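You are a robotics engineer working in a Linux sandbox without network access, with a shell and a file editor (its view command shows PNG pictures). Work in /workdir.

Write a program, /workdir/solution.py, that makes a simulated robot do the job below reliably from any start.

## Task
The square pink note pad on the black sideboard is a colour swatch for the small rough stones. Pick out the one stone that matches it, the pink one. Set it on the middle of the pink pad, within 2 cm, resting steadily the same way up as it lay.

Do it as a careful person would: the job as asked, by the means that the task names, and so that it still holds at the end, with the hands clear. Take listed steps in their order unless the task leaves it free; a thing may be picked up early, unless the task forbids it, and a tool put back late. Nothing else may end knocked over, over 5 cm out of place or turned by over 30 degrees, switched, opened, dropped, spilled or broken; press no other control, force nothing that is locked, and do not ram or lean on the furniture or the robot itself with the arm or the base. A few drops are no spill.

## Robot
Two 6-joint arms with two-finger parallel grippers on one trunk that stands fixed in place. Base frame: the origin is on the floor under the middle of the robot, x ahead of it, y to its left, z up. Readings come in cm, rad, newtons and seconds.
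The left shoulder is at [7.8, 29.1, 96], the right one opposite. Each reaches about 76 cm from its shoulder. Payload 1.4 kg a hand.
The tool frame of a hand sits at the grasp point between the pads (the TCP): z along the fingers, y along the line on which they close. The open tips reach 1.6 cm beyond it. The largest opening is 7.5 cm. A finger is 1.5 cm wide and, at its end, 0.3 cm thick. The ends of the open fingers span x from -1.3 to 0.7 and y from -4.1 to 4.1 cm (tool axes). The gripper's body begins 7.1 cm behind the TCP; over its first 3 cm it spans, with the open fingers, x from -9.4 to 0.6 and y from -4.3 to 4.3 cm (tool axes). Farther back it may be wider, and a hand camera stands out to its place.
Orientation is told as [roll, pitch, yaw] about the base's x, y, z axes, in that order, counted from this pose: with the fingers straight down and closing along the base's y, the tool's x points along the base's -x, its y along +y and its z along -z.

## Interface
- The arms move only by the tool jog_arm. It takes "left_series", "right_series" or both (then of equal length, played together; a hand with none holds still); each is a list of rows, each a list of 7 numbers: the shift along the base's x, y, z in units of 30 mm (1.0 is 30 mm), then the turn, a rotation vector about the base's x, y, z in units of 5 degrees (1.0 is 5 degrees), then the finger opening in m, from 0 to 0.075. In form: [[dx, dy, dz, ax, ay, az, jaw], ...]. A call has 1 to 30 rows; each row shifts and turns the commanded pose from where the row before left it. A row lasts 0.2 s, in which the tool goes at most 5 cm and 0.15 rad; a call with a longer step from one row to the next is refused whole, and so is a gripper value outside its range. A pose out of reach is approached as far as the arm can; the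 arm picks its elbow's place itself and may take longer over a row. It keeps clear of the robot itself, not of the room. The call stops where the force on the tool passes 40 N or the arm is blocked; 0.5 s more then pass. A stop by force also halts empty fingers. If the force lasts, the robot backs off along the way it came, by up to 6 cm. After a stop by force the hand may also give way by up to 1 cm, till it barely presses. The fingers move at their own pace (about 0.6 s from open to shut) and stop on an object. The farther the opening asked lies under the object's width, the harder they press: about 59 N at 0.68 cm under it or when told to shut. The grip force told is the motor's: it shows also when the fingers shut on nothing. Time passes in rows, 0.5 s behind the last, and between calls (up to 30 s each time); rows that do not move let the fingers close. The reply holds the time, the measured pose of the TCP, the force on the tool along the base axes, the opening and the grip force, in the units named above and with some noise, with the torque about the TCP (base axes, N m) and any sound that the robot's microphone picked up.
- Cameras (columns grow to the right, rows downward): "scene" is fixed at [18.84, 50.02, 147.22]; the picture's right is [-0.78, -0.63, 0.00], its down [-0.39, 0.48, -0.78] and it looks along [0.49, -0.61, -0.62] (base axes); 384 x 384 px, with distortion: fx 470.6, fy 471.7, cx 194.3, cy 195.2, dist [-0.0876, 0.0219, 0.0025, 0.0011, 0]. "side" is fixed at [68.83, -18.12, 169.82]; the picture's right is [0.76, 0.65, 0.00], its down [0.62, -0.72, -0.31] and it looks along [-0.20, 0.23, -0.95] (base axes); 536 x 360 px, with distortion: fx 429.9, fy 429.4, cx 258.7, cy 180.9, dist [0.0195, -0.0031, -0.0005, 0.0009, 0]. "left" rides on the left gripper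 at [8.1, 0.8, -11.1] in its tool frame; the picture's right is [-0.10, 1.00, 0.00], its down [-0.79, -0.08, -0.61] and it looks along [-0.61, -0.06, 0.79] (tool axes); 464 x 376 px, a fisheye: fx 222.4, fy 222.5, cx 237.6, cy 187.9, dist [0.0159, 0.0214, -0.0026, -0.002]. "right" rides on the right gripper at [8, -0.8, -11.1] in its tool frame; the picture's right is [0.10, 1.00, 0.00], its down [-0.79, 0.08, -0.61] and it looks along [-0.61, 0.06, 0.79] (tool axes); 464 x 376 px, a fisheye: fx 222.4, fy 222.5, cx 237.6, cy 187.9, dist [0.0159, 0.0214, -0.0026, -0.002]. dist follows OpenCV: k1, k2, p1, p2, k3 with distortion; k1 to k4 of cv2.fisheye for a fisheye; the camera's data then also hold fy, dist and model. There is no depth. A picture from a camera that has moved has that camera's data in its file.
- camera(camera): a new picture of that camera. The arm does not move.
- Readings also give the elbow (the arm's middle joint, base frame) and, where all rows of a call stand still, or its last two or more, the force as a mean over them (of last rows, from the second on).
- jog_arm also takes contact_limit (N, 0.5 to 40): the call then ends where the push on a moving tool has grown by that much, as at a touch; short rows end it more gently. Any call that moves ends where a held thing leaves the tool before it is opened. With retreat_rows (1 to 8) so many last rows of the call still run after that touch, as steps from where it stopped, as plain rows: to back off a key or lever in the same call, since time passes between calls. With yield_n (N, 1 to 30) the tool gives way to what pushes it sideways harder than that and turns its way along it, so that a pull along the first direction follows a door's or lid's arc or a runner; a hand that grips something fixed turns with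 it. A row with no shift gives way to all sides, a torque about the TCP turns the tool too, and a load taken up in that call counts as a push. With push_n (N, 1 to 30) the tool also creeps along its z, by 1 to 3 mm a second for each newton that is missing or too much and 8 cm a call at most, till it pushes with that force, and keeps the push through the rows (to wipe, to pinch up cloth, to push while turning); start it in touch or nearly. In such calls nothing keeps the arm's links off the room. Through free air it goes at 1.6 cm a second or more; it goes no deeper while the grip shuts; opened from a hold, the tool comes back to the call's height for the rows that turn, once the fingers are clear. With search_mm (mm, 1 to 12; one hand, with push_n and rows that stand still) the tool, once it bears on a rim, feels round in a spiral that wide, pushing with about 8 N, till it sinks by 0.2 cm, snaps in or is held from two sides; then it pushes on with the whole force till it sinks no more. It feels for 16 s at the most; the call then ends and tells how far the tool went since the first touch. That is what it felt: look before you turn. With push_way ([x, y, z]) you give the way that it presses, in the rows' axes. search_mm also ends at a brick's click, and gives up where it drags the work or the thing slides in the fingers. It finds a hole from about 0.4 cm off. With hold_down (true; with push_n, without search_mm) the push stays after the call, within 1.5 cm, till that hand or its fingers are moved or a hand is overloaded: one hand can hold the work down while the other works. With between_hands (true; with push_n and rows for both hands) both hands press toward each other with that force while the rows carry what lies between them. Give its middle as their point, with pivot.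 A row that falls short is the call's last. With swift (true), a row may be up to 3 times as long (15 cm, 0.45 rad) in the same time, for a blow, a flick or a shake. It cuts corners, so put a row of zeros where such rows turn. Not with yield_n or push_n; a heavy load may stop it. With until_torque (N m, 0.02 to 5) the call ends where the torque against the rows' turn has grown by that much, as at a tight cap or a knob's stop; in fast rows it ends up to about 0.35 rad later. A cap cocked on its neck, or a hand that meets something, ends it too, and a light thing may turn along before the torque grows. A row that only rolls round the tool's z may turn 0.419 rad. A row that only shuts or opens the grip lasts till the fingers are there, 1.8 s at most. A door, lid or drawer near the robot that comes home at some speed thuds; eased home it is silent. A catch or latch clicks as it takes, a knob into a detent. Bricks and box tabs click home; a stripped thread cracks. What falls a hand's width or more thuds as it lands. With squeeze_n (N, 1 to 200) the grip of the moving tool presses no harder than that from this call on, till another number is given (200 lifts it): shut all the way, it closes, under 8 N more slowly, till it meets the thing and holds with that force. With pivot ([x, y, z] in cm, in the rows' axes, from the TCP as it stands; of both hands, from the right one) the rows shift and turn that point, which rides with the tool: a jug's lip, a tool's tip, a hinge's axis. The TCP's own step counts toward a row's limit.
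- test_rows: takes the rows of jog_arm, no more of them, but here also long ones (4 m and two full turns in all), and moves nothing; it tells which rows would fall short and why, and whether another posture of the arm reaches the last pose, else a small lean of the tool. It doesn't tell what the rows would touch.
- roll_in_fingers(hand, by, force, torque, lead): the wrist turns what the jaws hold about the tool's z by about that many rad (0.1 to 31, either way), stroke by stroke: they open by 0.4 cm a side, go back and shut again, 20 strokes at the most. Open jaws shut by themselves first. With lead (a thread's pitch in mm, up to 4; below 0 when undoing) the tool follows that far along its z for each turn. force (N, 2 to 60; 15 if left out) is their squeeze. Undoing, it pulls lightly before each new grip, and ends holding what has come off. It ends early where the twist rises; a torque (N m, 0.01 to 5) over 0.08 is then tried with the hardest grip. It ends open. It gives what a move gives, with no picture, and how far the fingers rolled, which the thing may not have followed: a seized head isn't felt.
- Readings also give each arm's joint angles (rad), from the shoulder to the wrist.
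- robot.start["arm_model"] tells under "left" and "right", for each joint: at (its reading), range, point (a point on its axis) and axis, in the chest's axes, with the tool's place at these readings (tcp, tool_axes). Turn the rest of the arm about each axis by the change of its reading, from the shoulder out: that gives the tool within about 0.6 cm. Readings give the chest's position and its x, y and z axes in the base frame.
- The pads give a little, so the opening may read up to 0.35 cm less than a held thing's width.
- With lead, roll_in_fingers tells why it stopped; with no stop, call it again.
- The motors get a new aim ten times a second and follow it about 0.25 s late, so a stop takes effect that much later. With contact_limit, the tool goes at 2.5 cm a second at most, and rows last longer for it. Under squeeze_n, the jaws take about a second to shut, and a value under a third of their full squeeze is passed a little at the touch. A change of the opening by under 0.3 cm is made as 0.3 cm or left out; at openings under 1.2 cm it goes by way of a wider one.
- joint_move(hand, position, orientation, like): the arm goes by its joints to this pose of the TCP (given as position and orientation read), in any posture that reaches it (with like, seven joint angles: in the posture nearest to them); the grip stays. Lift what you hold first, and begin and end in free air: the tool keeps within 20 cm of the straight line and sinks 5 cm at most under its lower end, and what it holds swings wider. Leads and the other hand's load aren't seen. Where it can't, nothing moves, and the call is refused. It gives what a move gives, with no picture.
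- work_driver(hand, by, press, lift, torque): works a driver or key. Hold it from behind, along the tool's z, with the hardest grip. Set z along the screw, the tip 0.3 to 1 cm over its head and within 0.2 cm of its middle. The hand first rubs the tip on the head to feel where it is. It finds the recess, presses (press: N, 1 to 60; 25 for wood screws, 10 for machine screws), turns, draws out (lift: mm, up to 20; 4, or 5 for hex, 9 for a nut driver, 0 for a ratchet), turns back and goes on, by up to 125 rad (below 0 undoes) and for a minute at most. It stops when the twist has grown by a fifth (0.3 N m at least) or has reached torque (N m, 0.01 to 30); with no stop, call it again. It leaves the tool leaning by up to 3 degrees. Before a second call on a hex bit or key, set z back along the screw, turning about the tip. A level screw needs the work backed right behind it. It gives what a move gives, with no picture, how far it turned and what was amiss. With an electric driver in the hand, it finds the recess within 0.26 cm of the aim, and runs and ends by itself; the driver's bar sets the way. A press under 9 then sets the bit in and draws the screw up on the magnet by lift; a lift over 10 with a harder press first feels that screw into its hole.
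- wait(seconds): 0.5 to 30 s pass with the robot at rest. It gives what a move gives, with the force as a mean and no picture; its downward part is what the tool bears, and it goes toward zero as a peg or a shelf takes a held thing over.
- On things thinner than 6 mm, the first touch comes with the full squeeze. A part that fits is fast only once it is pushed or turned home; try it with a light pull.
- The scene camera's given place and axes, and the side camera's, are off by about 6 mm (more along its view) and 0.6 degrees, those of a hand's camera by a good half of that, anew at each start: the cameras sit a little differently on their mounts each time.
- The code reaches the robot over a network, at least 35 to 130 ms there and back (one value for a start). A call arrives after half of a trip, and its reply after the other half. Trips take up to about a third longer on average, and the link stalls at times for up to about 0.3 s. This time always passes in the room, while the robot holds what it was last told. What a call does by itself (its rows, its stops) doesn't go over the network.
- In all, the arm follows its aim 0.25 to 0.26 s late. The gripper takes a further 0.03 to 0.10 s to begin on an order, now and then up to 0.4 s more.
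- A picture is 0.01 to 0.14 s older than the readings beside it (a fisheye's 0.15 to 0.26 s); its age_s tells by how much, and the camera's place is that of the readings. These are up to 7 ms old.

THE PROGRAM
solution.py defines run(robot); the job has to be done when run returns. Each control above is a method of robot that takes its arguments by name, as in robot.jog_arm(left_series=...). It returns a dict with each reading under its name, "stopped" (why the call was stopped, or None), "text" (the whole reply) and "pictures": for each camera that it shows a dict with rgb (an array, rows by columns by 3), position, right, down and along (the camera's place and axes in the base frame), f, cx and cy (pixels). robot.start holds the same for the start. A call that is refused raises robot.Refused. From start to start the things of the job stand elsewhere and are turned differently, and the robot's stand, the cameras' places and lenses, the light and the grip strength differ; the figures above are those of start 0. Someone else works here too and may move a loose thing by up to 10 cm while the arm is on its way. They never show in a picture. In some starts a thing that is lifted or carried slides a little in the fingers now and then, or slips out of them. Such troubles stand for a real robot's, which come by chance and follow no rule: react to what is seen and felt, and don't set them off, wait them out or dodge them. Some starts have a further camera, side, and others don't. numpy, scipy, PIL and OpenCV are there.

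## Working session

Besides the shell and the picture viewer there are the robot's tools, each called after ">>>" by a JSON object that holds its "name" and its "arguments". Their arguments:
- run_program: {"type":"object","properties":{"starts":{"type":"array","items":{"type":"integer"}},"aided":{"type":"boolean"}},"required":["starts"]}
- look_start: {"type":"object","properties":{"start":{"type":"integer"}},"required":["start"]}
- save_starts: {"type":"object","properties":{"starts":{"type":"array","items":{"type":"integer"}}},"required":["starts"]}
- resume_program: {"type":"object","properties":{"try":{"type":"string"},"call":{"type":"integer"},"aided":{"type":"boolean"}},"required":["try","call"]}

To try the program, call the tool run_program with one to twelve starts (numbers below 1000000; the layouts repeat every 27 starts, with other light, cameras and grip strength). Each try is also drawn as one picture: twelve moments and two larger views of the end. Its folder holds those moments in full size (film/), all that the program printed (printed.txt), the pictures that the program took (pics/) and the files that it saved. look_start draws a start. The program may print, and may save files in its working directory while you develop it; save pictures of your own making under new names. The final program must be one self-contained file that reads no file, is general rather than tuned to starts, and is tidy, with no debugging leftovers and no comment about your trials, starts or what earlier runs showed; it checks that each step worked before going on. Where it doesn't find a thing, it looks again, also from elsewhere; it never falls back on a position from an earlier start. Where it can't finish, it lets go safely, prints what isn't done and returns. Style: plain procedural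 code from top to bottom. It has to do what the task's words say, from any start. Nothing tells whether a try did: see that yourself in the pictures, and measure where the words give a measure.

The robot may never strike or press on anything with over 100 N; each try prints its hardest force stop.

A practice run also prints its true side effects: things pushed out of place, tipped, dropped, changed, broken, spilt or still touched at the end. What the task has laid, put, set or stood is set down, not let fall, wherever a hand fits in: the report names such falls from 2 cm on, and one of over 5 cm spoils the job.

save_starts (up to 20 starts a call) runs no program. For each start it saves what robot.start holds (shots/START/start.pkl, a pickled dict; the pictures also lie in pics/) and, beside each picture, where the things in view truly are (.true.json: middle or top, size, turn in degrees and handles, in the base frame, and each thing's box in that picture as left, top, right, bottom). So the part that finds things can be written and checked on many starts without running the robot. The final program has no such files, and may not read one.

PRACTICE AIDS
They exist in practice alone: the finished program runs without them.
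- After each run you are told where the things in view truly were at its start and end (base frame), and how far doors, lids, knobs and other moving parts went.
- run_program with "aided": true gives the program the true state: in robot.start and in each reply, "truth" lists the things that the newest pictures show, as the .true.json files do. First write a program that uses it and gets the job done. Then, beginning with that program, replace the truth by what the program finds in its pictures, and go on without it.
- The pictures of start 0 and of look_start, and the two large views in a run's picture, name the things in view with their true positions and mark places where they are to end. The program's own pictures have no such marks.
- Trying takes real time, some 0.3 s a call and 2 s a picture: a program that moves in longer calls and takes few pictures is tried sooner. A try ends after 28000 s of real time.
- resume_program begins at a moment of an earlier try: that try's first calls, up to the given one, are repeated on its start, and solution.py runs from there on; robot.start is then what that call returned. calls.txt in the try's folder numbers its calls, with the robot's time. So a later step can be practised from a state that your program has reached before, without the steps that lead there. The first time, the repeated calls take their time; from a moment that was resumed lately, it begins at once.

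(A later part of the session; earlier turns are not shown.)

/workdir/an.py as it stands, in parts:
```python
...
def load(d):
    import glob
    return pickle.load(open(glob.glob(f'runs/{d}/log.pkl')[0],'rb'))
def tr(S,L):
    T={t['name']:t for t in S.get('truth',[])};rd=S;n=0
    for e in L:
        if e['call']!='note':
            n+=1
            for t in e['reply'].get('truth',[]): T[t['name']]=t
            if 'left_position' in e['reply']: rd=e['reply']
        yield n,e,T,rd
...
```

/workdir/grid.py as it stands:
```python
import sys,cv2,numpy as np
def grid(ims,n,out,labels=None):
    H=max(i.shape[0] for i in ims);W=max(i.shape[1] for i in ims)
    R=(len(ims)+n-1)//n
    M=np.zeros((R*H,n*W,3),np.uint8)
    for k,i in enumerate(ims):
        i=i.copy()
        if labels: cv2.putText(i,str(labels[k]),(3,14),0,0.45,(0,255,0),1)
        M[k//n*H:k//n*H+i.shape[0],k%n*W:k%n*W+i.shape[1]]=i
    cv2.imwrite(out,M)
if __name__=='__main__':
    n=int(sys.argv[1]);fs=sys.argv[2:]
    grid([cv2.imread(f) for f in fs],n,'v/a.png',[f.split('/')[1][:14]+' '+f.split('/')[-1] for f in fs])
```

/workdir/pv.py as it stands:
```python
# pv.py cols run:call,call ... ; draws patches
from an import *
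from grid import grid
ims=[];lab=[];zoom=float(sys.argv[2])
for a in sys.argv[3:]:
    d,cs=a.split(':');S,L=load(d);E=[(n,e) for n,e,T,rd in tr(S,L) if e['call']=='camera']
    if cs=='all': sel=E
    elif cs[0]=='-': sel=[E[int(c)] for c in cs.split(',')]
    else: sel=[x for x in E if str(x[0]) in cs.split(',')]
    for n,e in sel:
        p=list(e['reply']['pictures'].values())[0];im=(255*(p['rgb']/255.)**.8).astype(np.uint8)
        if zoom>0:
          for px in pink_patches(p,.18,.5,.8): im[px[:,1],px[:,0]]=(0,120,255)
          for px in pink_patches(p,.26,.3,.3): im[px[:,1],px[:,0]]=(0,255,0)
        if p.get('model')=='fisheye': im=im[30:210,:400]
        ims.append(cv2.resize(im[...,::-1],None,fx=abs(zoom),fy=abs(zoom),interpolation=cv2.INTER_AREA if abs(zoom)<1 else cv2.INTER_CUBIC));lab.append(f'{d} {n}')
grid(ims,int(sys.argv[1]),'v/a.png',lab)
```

>>> {"name": "run_program", "arguments": {"starts": [26,11,15,19,35,4,10,20,22,23,25,27], "aided": true}}

```text
start 26: the program ran to its end; ended at 126 s after 70 calls; force stops 0; side effects: none; picture: runs/019_start26/film.png
truly, at the start (base frame, cm): rhodonite stone middle [66.4, 11.1, 83.5], turned -144.0 degrees; sticky notes middle [60.8, -17.0, 82.5], turned -52.0 degrees; coral piece middle [63.4, 26.3, 86.8], turned -90.0 degrees
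truly, at the end (base frame, cm): rhodonite stone middle [61.1, -17.0, 84.0], turned -177.0 degrees; sticky notes middle [60.8, -17.0, 82.5], turned -52.0 degrees; malachite stone middle [59.5, -35.0, 82.9], turned -90.0 degrees; coral piece middle [63.4, 26.3, 86.8], turned -90.0 degrees; table flag middle [66.5, -40.7, 105.5], turned 40.0 degrees; pyrite cluster middle [62.8, -47.5, 83.9], turned -90.0 degrees
truly, parts that move: black sideboard top drawer slides from 0 (shut) to 280 (open) mm: 0 at the start, 0 to 0 on the way, 0 at the end; salt lamp switch turns from 0 (shut) to 50 (open) degrees: 50 at the start, 50 to 50 on the way, 50 at the end
pick left 50 w4.2 early -0.5; LOST 43.6; off 28.6
pick left 50 w4.2 early -0.2; short 0.0 lean 60; early -0.1; off 0.3

start 11: the program ran to its end; ended at 237 s after 138 calls; force stops 0; side effects: none; picture: runs/019_start11/film.png
truly, at the start (base frame, cm): rhodonite stone middle [66.4, 6.1, 83.5], turned -144.0 degrees; sticky notes middle [62.3, -17.0, 82.5], turned -145.0 degrees; quartz stone middle [64.7, 1.1, 83.5], turned -72.0 degrees; malachite stone middle [59.5, -40.0, 82.9], turned -90.0 degrees; quartz stone middle [69.0, -2.0, 83.7], turned 0.0 degrees; coral piece middle [63.4, 21.3, 86.8], turned -90.0 degrees
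truly, at the end (base frame, cm): rhodonite stone middle [63.7, -18.4, 84.0], turned -172.0 degrees; sticky notes middle [63.5, -18.1, 82.5], turned -147.0 degrees; malachite stone middle [59.5, -40.0, 82.9], turned -90.0 degrees; coral piece middle [63.4, 21.3, 86.8], turned -90.0 degrees
truly, parts that move: salt lamp switch turns from 0 (shut) to 50 (open) degrees: 50 at the start, 50 to 50 on the way, 50 at the end; black sideboard top drawer slides from 0 (shut) to 280 (open) mm: 0 at the start, 0 to 0 on the way, 0 at the end
pick left 50 w4.5 early 0.3; short 1.2 lean 63; early 0.3; off 2.4
pick right 50 w6.0 early 0.3; LOST 120.4; off 1.9
pick right 50 w6.0 early -0.1; NO GRIP None 0.0
MOVED pad [ 1.56 -0.76 -0.22] t 171.0; off 2.5
pick right 50 w6.0 early 0.3; short 0.0 lean 50; early -0.0; off 1.0

start 15: the program ran to its end; ended at 81 s after 47 calls; force stops 0; side effects: none; picture: runs/019_start15/film.png
truly, at the start (base frame, cm): rhodonite stone middle [66.4, 16.1, 83.5], turned -144.0 degrees; sticky notes middle [60.9, -6.0, 82.5], turned 88.0 degrees; malachite stone middle [59.5, -30.0, 82.9], turned -90.0 degrees; coral piece middle [63.4, 31.3, 86.8], turned -90.0 degrees
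truly, at the end (base frame, cm): rhodonite stone middle [61.2, -5.9, 84.0], turned -168.0 degrees; sticky notes middle [60.9, -6.0, 82.5], turned 88.0 degrees; malachite stone middle [59.5, -30.0, 82.9], turned -90.0 degrees; coral piece middle [63.4, 31.3, 86.8], turned -90.0 degrees; table flag middle [66.5, -35.7, 105.5], turned 40.0 degrees; pyrite cluster middle [62.8, -42.5, 83.9], turned -90.0 degrees; small pot middle [60.5, -53.0, 85.1], turned -90.0 degrees
truly, parts that move: salt lamp switch turns from 0 (shut) to 50 (open) degrees: 50 at the start, 50 to 50 on the way, 50 at the end; black sideboard top drawer slides from 0 (shut) to 280 (open) mm: 0 at the start, 0 to 0 on the way, 0 at the end
pick left 50 w4.2 early -0.1; short 0.0 lean 50; early -0.1; off 0.9

start 19: the program ran to its end; ended at 85 s after 48 calls; force stops 0; side effects: none; picture: runs/019_start19/film.png
truly, at the start (base frame, cm): rhodonite stone middle [66.4, 16.1, 83.5], turned -144.0 degrees; sticky notes middle [61.8, -12.0, 82.5], turned -168.0 degrees; coral piece middle [63.4, 31.3, 86.8], turned -90.0 degrees; malachite stone middle [59.5, -30.0, 82.9], turned -90.0 degrees
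truly, at the end (base frame, cm): rhodonite stone middle [62.4, -12.0, 84.0], turned -176.0 degrees; sticky notes middle [61.8, -12.0, 82.5], turned -168.0 degrees; malachite stone middle [59.5, -30.0, 82.9], turned -90.0 degrees; coral piece middle [63.4, 31.3, 86.8], turned -90.0 degrees; table flag middle [66.5, -35.7, 105.5], turned 40.0 degrees; pyrite cluster middle [62.8, -42.5, 83.9], turned -90.0 degrees; small pot middle [60.5, -53.0, 85.1], turned -90.0 degrees
truly, parts that move: salt lamp switch turns from 0 (shut) to 50 (open) degrees: 50 at the start, 50 to 50 on the way, 50 at the end; black sideboard top drawer slides from 0 (shut) to 280 (open) mm: 0 at the start, 0 to 0 on the way, 0 at the end
pick left 50 w4.2 early 0.0; short 0.0 lean 54; early 0.2; off 0.4

start 35: the program ran to its end; ended at 82 s after 47 calls; force stops 0; side effects: none; picture: runs/019_start35/film.png
truly, at the start (base frame, cm): rhodonite stone middle [51.4, 16.1, 83.5], turned -144.0 degrees; sticky notes middle [48.0, -11.8, 82.5], turned 16.0 degrees; malachite stone middle [44.5, -30.0, 82.9], turned -90.0 degrees; table flag middle [51.5, -35.7, 105.5], turned 40.0 degrees; coral piece middle [48.4, 31.3, 86.8], turned -90.0 degrees; salt lamp middle [61.0, -12.5, 92.2], turned -90.0 degrees; quartz stone middle [49.7, 11.1, 83.5], turned -72.0 degrees; quartz stone middle [54.0, 8.0, 83.7], turned 0.0 degrees; pile of bulletins middle [58.9, 51.1, 86.3], turned -93.0 degrees; pyrite cluster middle [47.8, -42.5, 83.9], turned -90.0 degrees; document folder middle [59.0, 51.0, 83.7], turned -88.0 degrees; cactus carving middle [65.0, -28.0, 89.5], turned -30.0 degrees; stone dish middle [54.0, 12.5, 83.9], turned -90.0 degrees; agate stone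 middle [58.3, 11.1, 83.4], turned 72.0 degrees; obsidian stone middle [56.6, 16.1, 83.6], turned 144.0 degrees; brass trophy middle [70.0, 0.0, 89.8], turned -80.0 degrees
truly, at the end (base frame, cm): rhodonite stone middle [48.2, -12.1, 84.0], turned 178.0 degrees; sticky notes middle [48.2, -12.1, 82.5], turned 16.0 degrees; malachite stone middle [44.5, -30.0, 82.9], turned -90.0 degrees; table flag middle [51.5, -35.7, 105.5], turned 40.0 degrees; coral piece middle [48.4, 31.3, 86.8], turned -90.0 degrees; pyrite cluster middle [47.8, -42.5, 83.9], turned -90.0 degrees; small pot middle [45.5, -53.0, 85.1], turned -90.0 degrees; quartz stone middle [49.7, 11.1, 83.5], turned -72.0 degrees; table flag middle [53.5, -51.2, 105.5], turned 40.0 degrees; stone dish middle [54.0, 12.5, 83.9], turned -90.0 degrees; obsidian stone middle [56.6, 16.1, 83.6], turned 144.0 degrees; quartz stone middle [54.0, 8.0, 83.7], turned 0.0 degrees; salt lamp middle [61.0, -12.5, 92.2], turned -90.0 degrees; cactus carving middle [65.0, -28.0, 89.5], turned -30.0 degrees; agate stone middle [58.3, 11.1, 83.4], turned 72.0 degrees; pile of bulletins middle [58.9, 51.1, 86.3], turned -93.0 degrees
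truly, parts that move: black sideboard top drawer slides from 0 (shut) to 280 (open) mm: 0 at the start, 0 to 0 on the way, 0 at the end
pick left 50 w4.3 early -0.2; short 0.0 lean 50; early -0.2; off 0.5

start 4: the program ran to its end; ended at 79 s after 44 calls; force stops 0; side effects: none; picture: runs/019_start4/film.png
truly, at the start (base frame, cm): rhodonite stone middle [66.4, 16.1, 83.5], turned -144.0 degrees; sticky notes middle [60.9, -6.7, 82.5], turned 158.0 degrees; malachite stone middle [59.5, -30.0, 82.9], turned -90.0 degrees; table flag middle [66.5, -35.7, 105.5], turned 40.0 degrees; coral piece middle [63.4, 31.3, 86.8], turned -90.0 degrees
truly, at the end (base frame, cm): rhodonite stone middle [61.0, -6.8, 84.0], turned -171.0 degrees; sticky notes middle [60.9, -6.7, 82.5], turned 158.0 degrees; malachite stone middle [59.5, -30.0, 82.9], turned -90.0 degrees; coral piece middle [63.4, 31.3, 86.8], turned -90.0 degrees; table flag middle [66.5, -35.7, 105.5], turned 40.0 degrees; pyrite cluster middle [62.8, -42.5, 83.9], turned -90.0 degrees; small pot middle [60.5, -53.0, 85.1], turned -90.0 degrees
truly, parts that move: salt lamp switch turns from 0 (shut) to 50 (open) degrees: 50 at the start, 50 to 50 on the way, 50 at the end; black sideboard top drawer slides from 0 (shut) to 280 (open) mm: 0 at the start, 0 to 0 on the way, 0 at the end
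pick left 50 w4.3 early 0.1; short 0.0 lean 50; early 0.2; off 0.1

start 10: the program ran to its end; ended at 83 s after 46 calls; force stops 0; side effects: none; picture: runs/019_start10/film.png
truly, at the start (base frame, cm): rhodonite stone middle [66.4, 16.1, 83.5], turned -144.0 degrees; sticky notes middle [59.3, -15.8, 82.5], turned -18.0 degrees; malachite stone middle [59.5, -30.0, 82.9], turned -90.0 degrees; quartz stone middle [64.7, 11.1, 83.5], turned -72.0 degrees; coral piece middle [63.4, 31.3, 86.8], turned -90.0 degrees; table flag middle [66.5, -35.7, 105.5], turned 40.0 degrees; stone dish middle [69.0, 12.5, 83.9], turned -90.0 degrees; quartz stone middle [69.0, 8.0, 83.7], turned 0.0 degrees
truly, at the end (base frame, cm): rhodonite stone middle [59.6, -15.5, 84.0], turned -177.0 degrees; sticky notes middle [59.3, -15.8, 82.5], turned -18.0 degrees; malachite stone middle [59.5, -30.0, 82.9], turned -90.0 degrees; coral piece middle [63.4, 31.3, 86.8], turned -90.0 degrees; table flag middle [66.5, -35.7, 105.5], turned 40.0 degrees; pyrite cluster middle [62.8, -42.5, 83.9], turned -90.0 degrees; small pot middle [60.5, -53.0, 85.1], turned -90.0 degrees
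truly, parts that move: salt lamp switch turns from 0 (shut) to 50 (open) degrees: 50 at the start, 50 to 50 on the way, 50 at the end; black sideboard top drawer slides from 0 (shut) to 280 (open) mm: 0 at the start, 0 to 0 on the way, 0 at the end
pick left 50 w4.3 early -0.1; short 0.0 lean 57; early -0.3; off 0.7

start 20: the program ran to its end; ended at 80 s after 48 calls; force stops 0; side effects: none; picture: runs/019_start20/film.png
truly, at the start (base frame, cm): rhodonite stone middle [66.4, 16.1, 83.5], turned -144.0 degrees; sticky notes middle [62.6, -6.6, 82.5], turned 98.0 degrees; malachite stone middle [59.5, -30.0, 82.9], turned -90.0 degrees; table flag middle [66.5, -35.7, 105.5], turned 40.0 degrees; coral piece middle [63.4, 31.3, 86.8], turned -90.0 degrees
truly, at the end (base frame, cm): rhodonite stone middle [62.6, -6.7, 84.0], turned -167.0 degrees; sticky notes middle [62.6, -6.6, 82.5], turned 98.0 degrees; malachite stone middle [59.5, -30.0, 82.9], turned -90.0 degrees; coral piece middle [63.4, 31.3, 86.8], turned -90.0 degrees; table flag middle [66.5, -35.7, 105.5], turned 40.0 degrees; pyrite cluster middle [62.8, -42.5, 83.9], turned -90.0 degrees; small pot middle [60.5, -53.0, 85.1], turned -90.0 degrees
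truly, parts that move: black sideboard top drawer slides from 0 (shut) to 280 (open) mm: 0 at the start, 0 to 0 on the way, 0 at the end
pick left 50 w4.2 early 0.3; short 0.0 lean 50; early 0.3; off 0.1

start 22: the program ran to its end; ended at 77 s after 44 calls; force stops 0; side effects: none; picture: runs/019_start22/film.png
truly, at the start (base frame, cm): rhodonite stone middle [61.4, 16.1, 83.5], turned -144.0 degrees; sticky notes middle [55.3, -14.3, 82.5], turned -125.0 degrees; quartz stone middle [59.7, 11.1, 83.5], turned -72.0 degrees; coral piece middle [58.4, 31.3, 86.8], turned -90.0 degrees; stone dish middle [64.0, 12.5, 83.9], turned -90.0 degrees; quartz stone middle [64.0, 8.0, 83.7], turned 0.0 degrees; obsidian stone middle [66.6, 16.1, 83.6], turned 144.0 degrees; malachite stone middle [54.5, -30.0, 82.9], turned -90.0 degrees; agate stone middle [68.3, 11.1, 83.4], turned 72.0 degrees
truly, at the end (base frame, cm): rhodonite stone middle [55.3, -13.8, 84.0], turned -178.0 degrees; sticky notes middle [55.3, -14.3, 82.5], turned -125.0 degrees; malachite stone middle [54.5, -30.0, 82.9], turned -90.0 degrees; coral piece middle [58.4, 31.3, 86.8], turned -90.0 degrees; table flag middle [61.5, -35.7, 105.5], turned 40.0 degrees; pyrite cluster middle [57.8, -42.5, 83.9], turned -90.0 degrees; small pot middle [55.5, -53.0, 85.1], turned -90.0 degrees; quartz stone middle [59.7, 11.1, 83.5], turned -72.0 degrees; table flag middle [63.5, -51.2, 105.5], turned 40.0 degrees; stone dish middle [64.0, 12.5, 83.9], turned -90.0 degrees
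truly, parts that move: salt lamp switch turns from 0 (shut) to 50 (open) degrees: 50 at the start, 50 to 50 on the way, 50 at the end; black sideboard top drawer slides from 0 (shut) to 280 (open) mm: 0 at the start, 0 to 0 on the way, 0 at the end
pick left 50 w4.3 early 0.3; short 0.0 lean 50; early 0.1; off 1.0

start 23: the program ran to its end; ended at 92 s after 53 calls; force stops 0; side effects: none; picture: runs/019_start23/film.png
truly, at the start (base frame, cm): rhodonite stone middle [66.4, 6.1, 83.5], turned -144.0 degrees; sticky notes middle [59.1, -18.1, 82.5], turned 179.0 degrees; malachite stone middle [59.5, -40.0, 82.9], turned -90.0 degrees; coral piece middle [63.4, 21.3, 86.8], turned -90.0 degrees
truly, at the end (base frame, cm): rhodonite stone middle [59.6, -17.7, 84.0], turned -171.0 degrees; sticky notes middle [59.1, -18.1, 82.5], turned 179.0 degrees; malachite stone middle [59.5, -40.0, 82.9], turned -90.0 degrees; coral piece middle [63.4, 21.3, 86.8], turned -90.0 degrees; table flag middle [66.5, -45.7, 105.5], turned 40.0 degrees
truly, parts that move: black sideboard top drawer slides from 0 (shut) to 280 (open) mm: 0 at the start, 0 to 0 on the way, 0 at the end
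pick left 50 w4.4 early -0.8; short 0.0 lean 60; early -0.8; off 0.6

start 25: the program ran to its end; ended at 79 s after 45 calls; force stops 0; side effects: none; picture: runs/019_start25/film.png
truly, at the start (base frame, cm): rhodonite stone middle [61.4, 16.1, 83.5], turned -144.0 degrees; sticky notes middle [56.9, -13.1, 82.5], turned 142.0 degrees; coral piece middle [58.4, 31.3, 86.8], turned -90.0 degrees; malachite stone middle [54.5, -30.0, 82.9], turned -90.0 degrees; quartz stone middle [59.7, 11.1, 83.5], turned -72.0 degrees
truly, at the end (base frame, cm): rhodonite stone middle [57.1, -13.1, 84.0], turned -179.0 degrees; sticky notes middle [56.9, -13.1, 82.5], turned 142.0 degrees; malachite stone middle [54.5, -30.0, 82.9], turned -90.0 degrees; coral piece middle [58.4, 31.3, 86.8], turned -90.0 degrees; table flag middle [61.5, -35.7, 105.5], turned 40.0 degrees; pyrite cluster middle [57.8, -42.5, 83.9], turned -90.0 degrees; small pot middle [55.5, -53.0, 85.1], turned -90.0 degrees; quartz stone middle [59.7, 11.1, 83.5], turned -72.0 degrees; table flag middle [63.5, -51.2, 105.5], turned 40.0 degrees
truly, parts that move: salt lamp switch turns from 0 (shut) to 50 (open) degrees: 50 at the start, 50 to 50 on the way, 50 at the end; black sideboard top drawer slides from 0 (shut) to 280 (open) mm: 0 at the start, 0 to 0 on the way, 0 at the end
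pick left 50 w4.3 early -0.0; short 0.0 lean 50; early -0.3; off 0.8

start 27: the program ran to its end; ended at 203 s after 118 calls; force stops 0; side effects: rhodonite tipped; picture: runs/019_start27/film.png
truly, at the start (base frame, cm): rhodonite stone middle [66.4, 16.1, 83.5], turned -144.0 degrees; sticky notes middle [62.3, -16.8, 82.5], turned -86.0 degrees; malachite stone middle [59.5, -30.0, 82.9], turned -90.0 degrees; coral piece middle [63.4, 31.3, 86.8], turned -90.0 degrees; table flag middle [66.5, -35.7, 105.5], turned 40.0 degrees
truly, at the end (base frame, cm): rhodonite stone middle [62.1, -17.0, 84.0], turned 160.0 degrees; sticky notes middle [62.3, -16.8, 82.5], turned -86.0 degrees; malachite stone middle [59.5, -30.0, 82.9], turned -90.0 degrees; coral piece middle [63.4, 31.3, 86.8], turned -90.0 degrees; table flag middle [66.5, -35.7, 105.5], turned 40.0 degrees; pyrite cluster middle [62.8, -42.5, 83.9], turned -90.0 degrees; small pot middle [60.5, -53.0, 85.1], turned -90.0 degrees
truly, parts that move: salt lamp switch turns from 0 (shut) to 50 (open) degrees: 50 at the start, 50 to 50 on the way, 50 at the end; black sideboard top drawer slides from 0 (shut) to 280 (open) mm: 0 at the start, 0 to 0 on the way, 0 at the end
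pick left 50 w4.2 early 0.7; LOST 41.0; off 24.8
pick left 50 w4.6 early 1.1; short 0.8 lean 63; early 1.7; LOST 97.5; off 1.5
pick right 50 w6.0 early 0.4; short 0.0 lean 50; early 0.3; off 0.1
```

```bash
cd /workdir; cat > lost.py <<'EOF'
# all holds of the given runs: how long, how far, and how they ended
from an import *
import glob
for a in sys.argv[1:]:
  for f in sorted(glob.glob('runs/'+a)):
    d=f[5:]
    try: S,L=load(d)
    except Exception: continue
    hold=None;out=[]
    for n,e,T,rd in tr(S,L):
        if e['call']!='jog_arm' or 'rhodonite stone' not in T: continue
        h='left' if 'left_series' in e['args'] else 'right';st=T['rhodonite stone'];jaw=e['args'][h+'_series'][-1][-1];w=rd[h+'_gripper_width']
        if jaw==0 and hold is None and w>1.2 and 'pick' in e['stack']: hold=(n,rd['clock'],np.array(st['centre']),w,rd[h+'_gripper_force'])
        elif hold and (jaw>0 or 'left the tool' in (rd['stopped'] or '')):
            if jaw==0: out.append('%s LOST call %d after %.1fs w0 %.2f F %.0f from %s to %s tilt %d in %s'%(h,n,rd['clock']-hold[1],hold[3],hold[4],hold[2],np.array(st['centre']),st['tilt'],e['stack'].split('/')[3:-1]))
            else: out.append('ok %.0fs'%(rd['clock']-hold[1]))
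            hold=None
    if any('LOST' in o for o in out) or len(sys.argv)<2: print(d,*out,sep='\n   ')
EOF
python lost.py '01[5-9]_*'; python an.py 019_start27 j 14 26 | cut -c1-160 | sed 's/transfer\///'; python an.py 019_start27 j 44 62 | cut -c1-160 | sed 's/transfer\///'
```

```text
015_start26
   ok 37s
   ok 32s
   ok 39s
   left LOST call 219 after 10.3s w0 2.80 F 15 from [66.4 10.4 83.5] to [57.8 -2.4 83.1] tilt 117 in ['settle', 'move']
018_start19
   left LOST call 22 after 2.0s w0 2.77 F 12 from [66.4 16.2 83.5] to [66.1 16.4 83.5] tilt 0 in ['rise', 'settle', 'move']
   ok 34s
018_start26
   left LOST call 25 after 5.1s w0 2.80 F 9 from [66.2 10.8 83.5] to [63.5  2.8 83.5] tilt 0 in ['settle', 'move']
019_start11
   ok 34s
   right LOST call 71 after 1.6s w0 2.62 F 10 from [ 61.7 -16.2  84.0] to [ 61.8 -16.2  84.0] tilt 0 in ['rise', 'settle', 'move']
   ok 19s
019_start26
   left LOST call 24 after 2.9s w0 2.90 F 13 from [66.3 10.8 83.5] to [66.1 10.8 83.5] tilt 0 in ['rise', 'settle', 'move']
   ok 28s
019_start27
   left LOST call 22 after 5.3s w0 2.78 F 15 from [66.4 16.1 83.5] to [64.5  7.5 83.5] tilt 172 in ['settle', 'move']
   left LOST call 55 after 22.1s w0 3.10 F 16 from [64.5  7.6 83.5] to [ 61.0 -15.9  84.0] tilt 169 in ['touch_down']
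   ok 30s
14 l pick/touch_down [65.3 16.1 83.4] t51 w 4.2 lag [-0.1  0.2 -0.8] st [66.4, 16.1, 83.5] 0  
15 l pick/touch_down [65.3 16.1 83.1] t51 w 4.2 lag [-0.1  0.2 -0.9] st [66.4, 16.1, 83.5] 0  
16 l pick/touch_down [65.3 16.1 83.1] t51 w 4.2 lag [-0.3  0.2 -1.3] st [66.4, 16.1, 83.5] 0  
17 l pick/touch_down [65.5 16.1 83.0] t51 w 4.2 lag [-0.5  0.3 -1.7] st [66.4, 16.1, 83.5] 0  
18 l pick/touch_down [65.6 16.0 83.0] t51 w 4.2 lag [-0.8  0.4 -2.2] st [66.4, 16.1, 83.5] 0  
19 l pick/touch_down [65.7 15.9 83.2] t52 w 4.2 lag [-0.0  0.1 -0.1] st [66.4, 16.1, 83.5] 0  
20 l pick/set_jaw [65.7 15.8 83.3] t52 w 2.78 lag [-0.1  0.2 -0.2] st [66.4, 16.1, 83.5] 2  
21 l deliver/rise/settle [66.3 15.7 87.5] t56 w 2.78 lag [ 0.2 -0.1  1.2] st [66.9, 16.0, 87.6] 4  
22 l deliver/settle [62.7  2.0 87.4] t54 w 0.5 lag [ -4.3 -16.5  -0.5] st [64.5, 7.5, 83.5] 172 stopped in row 12 (left hand): the held thing left the 
23 l set_jaw [62.7  2.0 87.4] t54 w 4.0 lag [-0.0 -0.0  0.0] st [64.5, 7.5, 83.5] 172  
24 l rise/settle [63.1  1.8 92.9] t59 w 4.0 lag [ 0.1 -0.1  1.4] st [64.5, 7.5, 83.5] 172  
25 l rise/settle [63.2  1.8 93.4] t60 w 4.0 lag [ 0.1 -0.1  1.3] st [64.5, 7.5, 83.5] 172  
26 l survey/measure [49.2  8.6 98.7] t30 w 6.0 lag [-0.0  0.1  0.7] st [64.5, 7.5, 83.5] 172  
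44 l deliver/rise/settle [64.5  7.1 87.5] t56 w 3.1 lag [ 0.3 -0.1  1.6] st [64.9, 7.4, 87.2] 168  
45 l deliver/rise/settle [64.7  7.0 88.0] t56 w 3.1 lag [ 0.4 -0.1  1.5] st [65.1, 7.3, 87.7] 168  
46 l deliver/settle [ 58.4 -14.2  87.4] t52 w 3.1 lag [-0.2 -0.2 -0.3] st [58.6, -13.4, 87.0] 172  
48 l deliver/touch_down/settle [ 61.0 -16.5  84.5] t63 w 3.08 lag [ 0.1 -0.2 -0.4] st [61.6, -16.0, 84.2] 162  
49 l deliver/touch_down/settle [ 61.3 -16.7  85.0] t64 w 3.08 lag [-0.0 -0.2 -0.3] st [61.8, -16.2, 84.6] 161  
50 l deliver/touch_down [ 61.2 -16.7  84.6] t64 w 3.08 lag [-0.0 -0.2 -0.4] st [61.8, -16.1, 84.2] 161  
51 l deliver/touch_down [ 61.3 -16.7  84.6] t64 w 3.08 lag [-0.1 -0.1 -0.8] st [61.8, -16.2, 84.2] 161  
52 l deliver/touch_down [ 61.3 -16.8  84.6] t64 w 3.07 lag [-0.3  0.0 -1.3] st [61.9, -16.2, 84.1] 162  
53 l deliver/touch_down [ 61.3 -16.9  84.5] t64 w 3.04 lag [-0.3  0.2 -1.6] st [61.9, -16.3, 84.1] 164  
54 l deliver/touch_down [ 61.4 -16.9  84.5] t64 w 3.01 lag [-0.5  0.2 -2.1] st [61.9, -16.3, 84.1] 166  
55 l deliver/touch_down [ 61.7 -16.9  84.8] t65 w 0.0 lag [-0.2 -0.0 -0.4] st [61.0, -15.9, 84.0] 169 stopped in row 3 (left hand): the held thing left
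56 l set_jaw [ 61.6 -16.9  84.8] t65 w 4.0 lag [0.0 0.0 0.0] st [61.0, -15.9, 84.0] 169  
57 l rise/settle [ 62.1 -17.4  90.6] t70 w 4.0 lag [ 0.1 -0.0  1.3] st [61.0, -15.9, 84.0] 169  
58 l survey/measure [50.4 -7.5 99.0] t39 w 6.0 lag [ 0.0  0.0 -0.4] st [61.0, -15.9, 84.0] 169  
60 l survey/measure [ 54.9 -11.2  95.1] t46 w 6.0 lag [-0.1 -0.1 -0.5] st [61.0, -15.9, 84.0] 169  
62 l park [ 51.9  -8.7 100.0] t47 w 6.0 lag [-0.1  0.1 -0.2] st [61.0, -15.9, 84.0] 169  
```

```bash
cd /workdir; python an.py 019_start11 jn 40 100 | cut -c1-135 | sed 's/transfer\///' | grep -v "touch_down \["; python pv.py 3 1 019_start11:52,54,56,58,60 019_start27:27,35
```

```text
43 l set_jaw [ 60.7 -17.3  84.6] t63 w 4.2 lag [-0.1 -0.1 -0.5] st [61.0, -16.3, 84.0] 0  
44 l rise/settle [ 61.3 -17.6  90.2] t67 w 4.2 lag [ 0.0 -0.1  1.5] st [61.0, -16.3, 84.0] 0  
45 l survey/measure [ 49.4  -7.7 100.3] t38 w 6.0 lag [ 0.1  0.1 -0.8] st [61.0, -16.3, 84.0] 0  
46    left ('pad', 6) dm 4.0 err [-0.7 -1.1 -0.7] [7.5] dq [-0.2  1.7 -0.7  1.6 -0.4 -0.7]
46    left ('stone', 14) dm 0.0 err [-1.3 -0.5 -0.7] [] dq [-0.2  1.7 -0.7  1.6 -0.4 -0.7]
47 l survey/measure [ 54.8 -12.1  95.9] t48 w 6.0 lag [-0.0 -0.0 -0.5] st [61.0, -16.3, 84.0] 0  
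48    left ('pad', 6) dm 0.8 err [-0.7 -1.1 -0.7] [7.5] dq [-0.2  1.8 -0.8  1.6 -0.4 -0.7]
48    left ('stone', 14) dm 0.2 err [-1.3 -0.4 -0.7] [] dq [-0.1  1.9 -0.8  1.6 -0.4 -0.7]
49 l park [51.8 -9.6 99.1] t48 w 6.0 lag [-0.0  0.1  0.8] st [61.0, -16.3, 84.0] 0  
50 l park [ 26.4  29.9 101.7] t1 w 6.0 lag [-0.3  0.1  0.0] st [61.0, -16.3, 84.0] 0  
51 r survey/measure [ 44.8 -20.5  99.7] t28 w 6.0 lag [0.4 0.2 0.0] st [61.0, -16.3, 84.0] 0  
52    right ('pad', 6) dm 1.4 err [-0.6 -0.9 -0.9] [7.5] dq [ 0.1 -1.5  0.7 -1.2  0.7 -0.4]
52    right ('stone', 14) dm 3.1 err [-0.6 -0.7 -0.8] [] dq [ 0.2 -2.3  1.3 -1.6  0.7 -0.6]
53 r survey/measure [ 52.5 -19.6  95.9] t35 w 6.0 lag [ 0.5 -0.1  0.0] st [61.0, -16.3, 84.0] 0  
54    right ('pad', 6) dm 8.7 err [-0.4 -0.8 -0.3] [7.4] dq [ 0.7 -0.9  0.7 -2.3  1.3 -0.4]
54    right ('stone', 14) dm 3.3 err [-0.2 -0.5 -0.7] [] dq [ 0.8 -1.0  1.0 -2.8  1.4 -0.5]
55 r pick/measure [48.1 -6.4 94.9] t30 w 6.0 lag [-0.0  0.2 -0.3] st [61.0, -16.3, 84.0] 0  
56    right ('stone', 14) dm 0.3 err [-0.2 -0.5 -0.7] [] dq [ 0.8 -0.9  1.0 -2.9  1.2 -0.1]
57 r pick/measure [57.9 -8.2 91.1] t50 w 6.0 lag [ 0.1 -0.2 -0.6] st [61.0, -16.3, 84.0] 0  
58    right ('stone', 14) dm 0.1 err [-0.2 -0.5 -0.7] [] dq [ 0.8 -0.9  0.8 -2.8  1.4  0.0]
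59 r pick/measure [ 60.7 -16.6  90.6] t50 w 6.0 lag [-0.0 -0.2 -0.6] st [61.0, -16.3, 84.0] 0  
60    right ('stone', 14) dm 0.2 err [-0.2 -0.5 -0.7] [] dq [ 0.8 -0.9  0.8 -2.7  1.3  0.1]
61 r pick/touch_down/settle [ 60.5 -16.7  85.9] t52 w 6.0 lag [ 0.0 -0.2 -0.8] st [61.0, -16.3, 84.0] 0  
70 r pick/set_jaw [ 60.9 -16.5  84.2] t52 w 2.62 lag [-0.0 -0.2 -0.1] st [61.7, -16.2, 84.0] 1  
71 r deliver/rise/settle [ 61.5 -16.3  87.8] t56 w 0.91 lag [0.3 0.0 1.8] st [61.8, -16.2, 84.0] 0 stopped in row 3 (right han
72 r set_jaw [ 61.5 -16.3  87.8] t56 w 4.03 lag [ 0.0 -0.0  0.0] st [61.8, -16.2, 84.0] 0  
73 r rise/settle [ 62.0 -16.2  93.7] t62 w 4.03 lag [0.1 0.0 0.9] st [61.8, -16.2, 84.0] 0  
74 r survey/measure [ 46.8 -20.0 100.4] t30 w 6.05 lag [-0.0  0.1  0.7] st [61.8, -16.2, 84.0] 0  
75    right DROP ('pad', 6) dm 0.0 err [-1.0  0.3 -0.4] [7.4] dq [ 0.4  1.7 -0.8  1.5 -0.3 -0.7]
75    right ('stone', 22) dm 0.0 err [-0.4 -0.6 -0.5] [] dq [ 0.8 -0.9  0.8 -2.7  1.3  0.1]
76 r survey/measure [ 52.9 -19.5  96.3] t35 w 6.05 lag [ 0.4 -0.1 -0.4] st [61.8, -16.2, 84.0] 0  
77    right ('pad', 6) dm 43.3 err [-0.7  0.2 -0.4] [7.4] dq [ 1.0 -0.7  0.5 -2.4  1.4  0.2]
77    right ('stone', 22) dm 3.3 err [-0.8 -0.1 -0.4] [] dq [ 0.9 -0.7  0.5 -2.4  1.2 -0.0]
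78 r pick/measure [48.1 -5.9 95.2] t30 w 6.05 lag [ 0.0  0.2 -0.3] st [61.8, -16.2, 84.0] 0  
79    right ('stone', 22) dm 0.3 err [-1.1 -0.2 -0.2] [] dq [ 1.0 -0.7  0.5 -2.4  1.3 -0.1]
80 r pick/measure [57.7 -7.8 91.8] t49 w 6.05 lag [ 0.1 -0.3 -0.8] st [61.8, -16.2, 84.0] 0  
81    right ('stone', 22) dm 0.7 err [-0.9 -0.1 -0.3] [] dq [ 1.0 -0.7  0.4 -2.3  1.3 -0.2]
82 r pick/measure [ 60.6 -16.2  90.8] t49 w 6.05 lag [ 0.2 -0.2 -0.4] st [61.8, -16.2, 84.0] 0  
83    right ('stone', 22) dm 0.8 err [-0.8 -0.2 -0.4] [] dq [ 1.1 -0.7  0.4 -2.3  1.4 -0.0]
84 r pick/touch_down/settle [ 60.9 -16.2  86.3] t52 w 6.05 lag [-0.2 -0.2 -0.8] st [61.8, -16.2, 84.0] 0  
94 r pick/set_jaw [ 61.0 -16.1  84.2] t52 w 0.0 lag [-0.1 -0.1 -0.1] st [63.3, -15.5, 84.0] 0  
95 r set_jaw [ 61.0 -16.1  84.2] t52 w 4.01 lag [-0.0 -0.1 -0.1] st [63.3, -15.5, 84.0] 0  
96 r rise/settle [ 61.9 -15.9  90.2] t58 w 4.01 lag [0.1 0.1 0.8] st [63.3, -15.5, 84.0] 0  
97 r survey/measure [ 46.4 -20.0 100.6] t30 w 6.0 lag [-0.0  0.0  0.6] st [63.3, -15.5, 84.0] 0  
98    right DROP ('pad', 6) dm 0.0 err [-1.0  0.2 -0.5] [7.4] dq [ 0.5  1.8 -0.9  1.4 -0.4 -0.7]
98    right ('stone', 28) dm 0.0 err [-1.0 -0.7 -0.4] [] dq [ 1.1 -0.7  0.4 -2.3  1.4 -0.0]
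99 r survey/measure [ 53.2 -19.5  96.0] t35 w 6.0 lag [ 0.5 -0.1 -0.2] st [63.3, -15.5, 84.0] 0  
100    right ('pad', 31) dm 17.4 err [ 0.8 -0.5 -0.5] [7.4] dq [ 1.2 -1.2  0.8 -2.7  1.6 -0.1]
100    right ('stone', 28) dm 1.3 err [-0.3 -0.6 -0.4] [] dq [ 1.2 -1.2  0.9 -2.8  1.6 -0.1]
```

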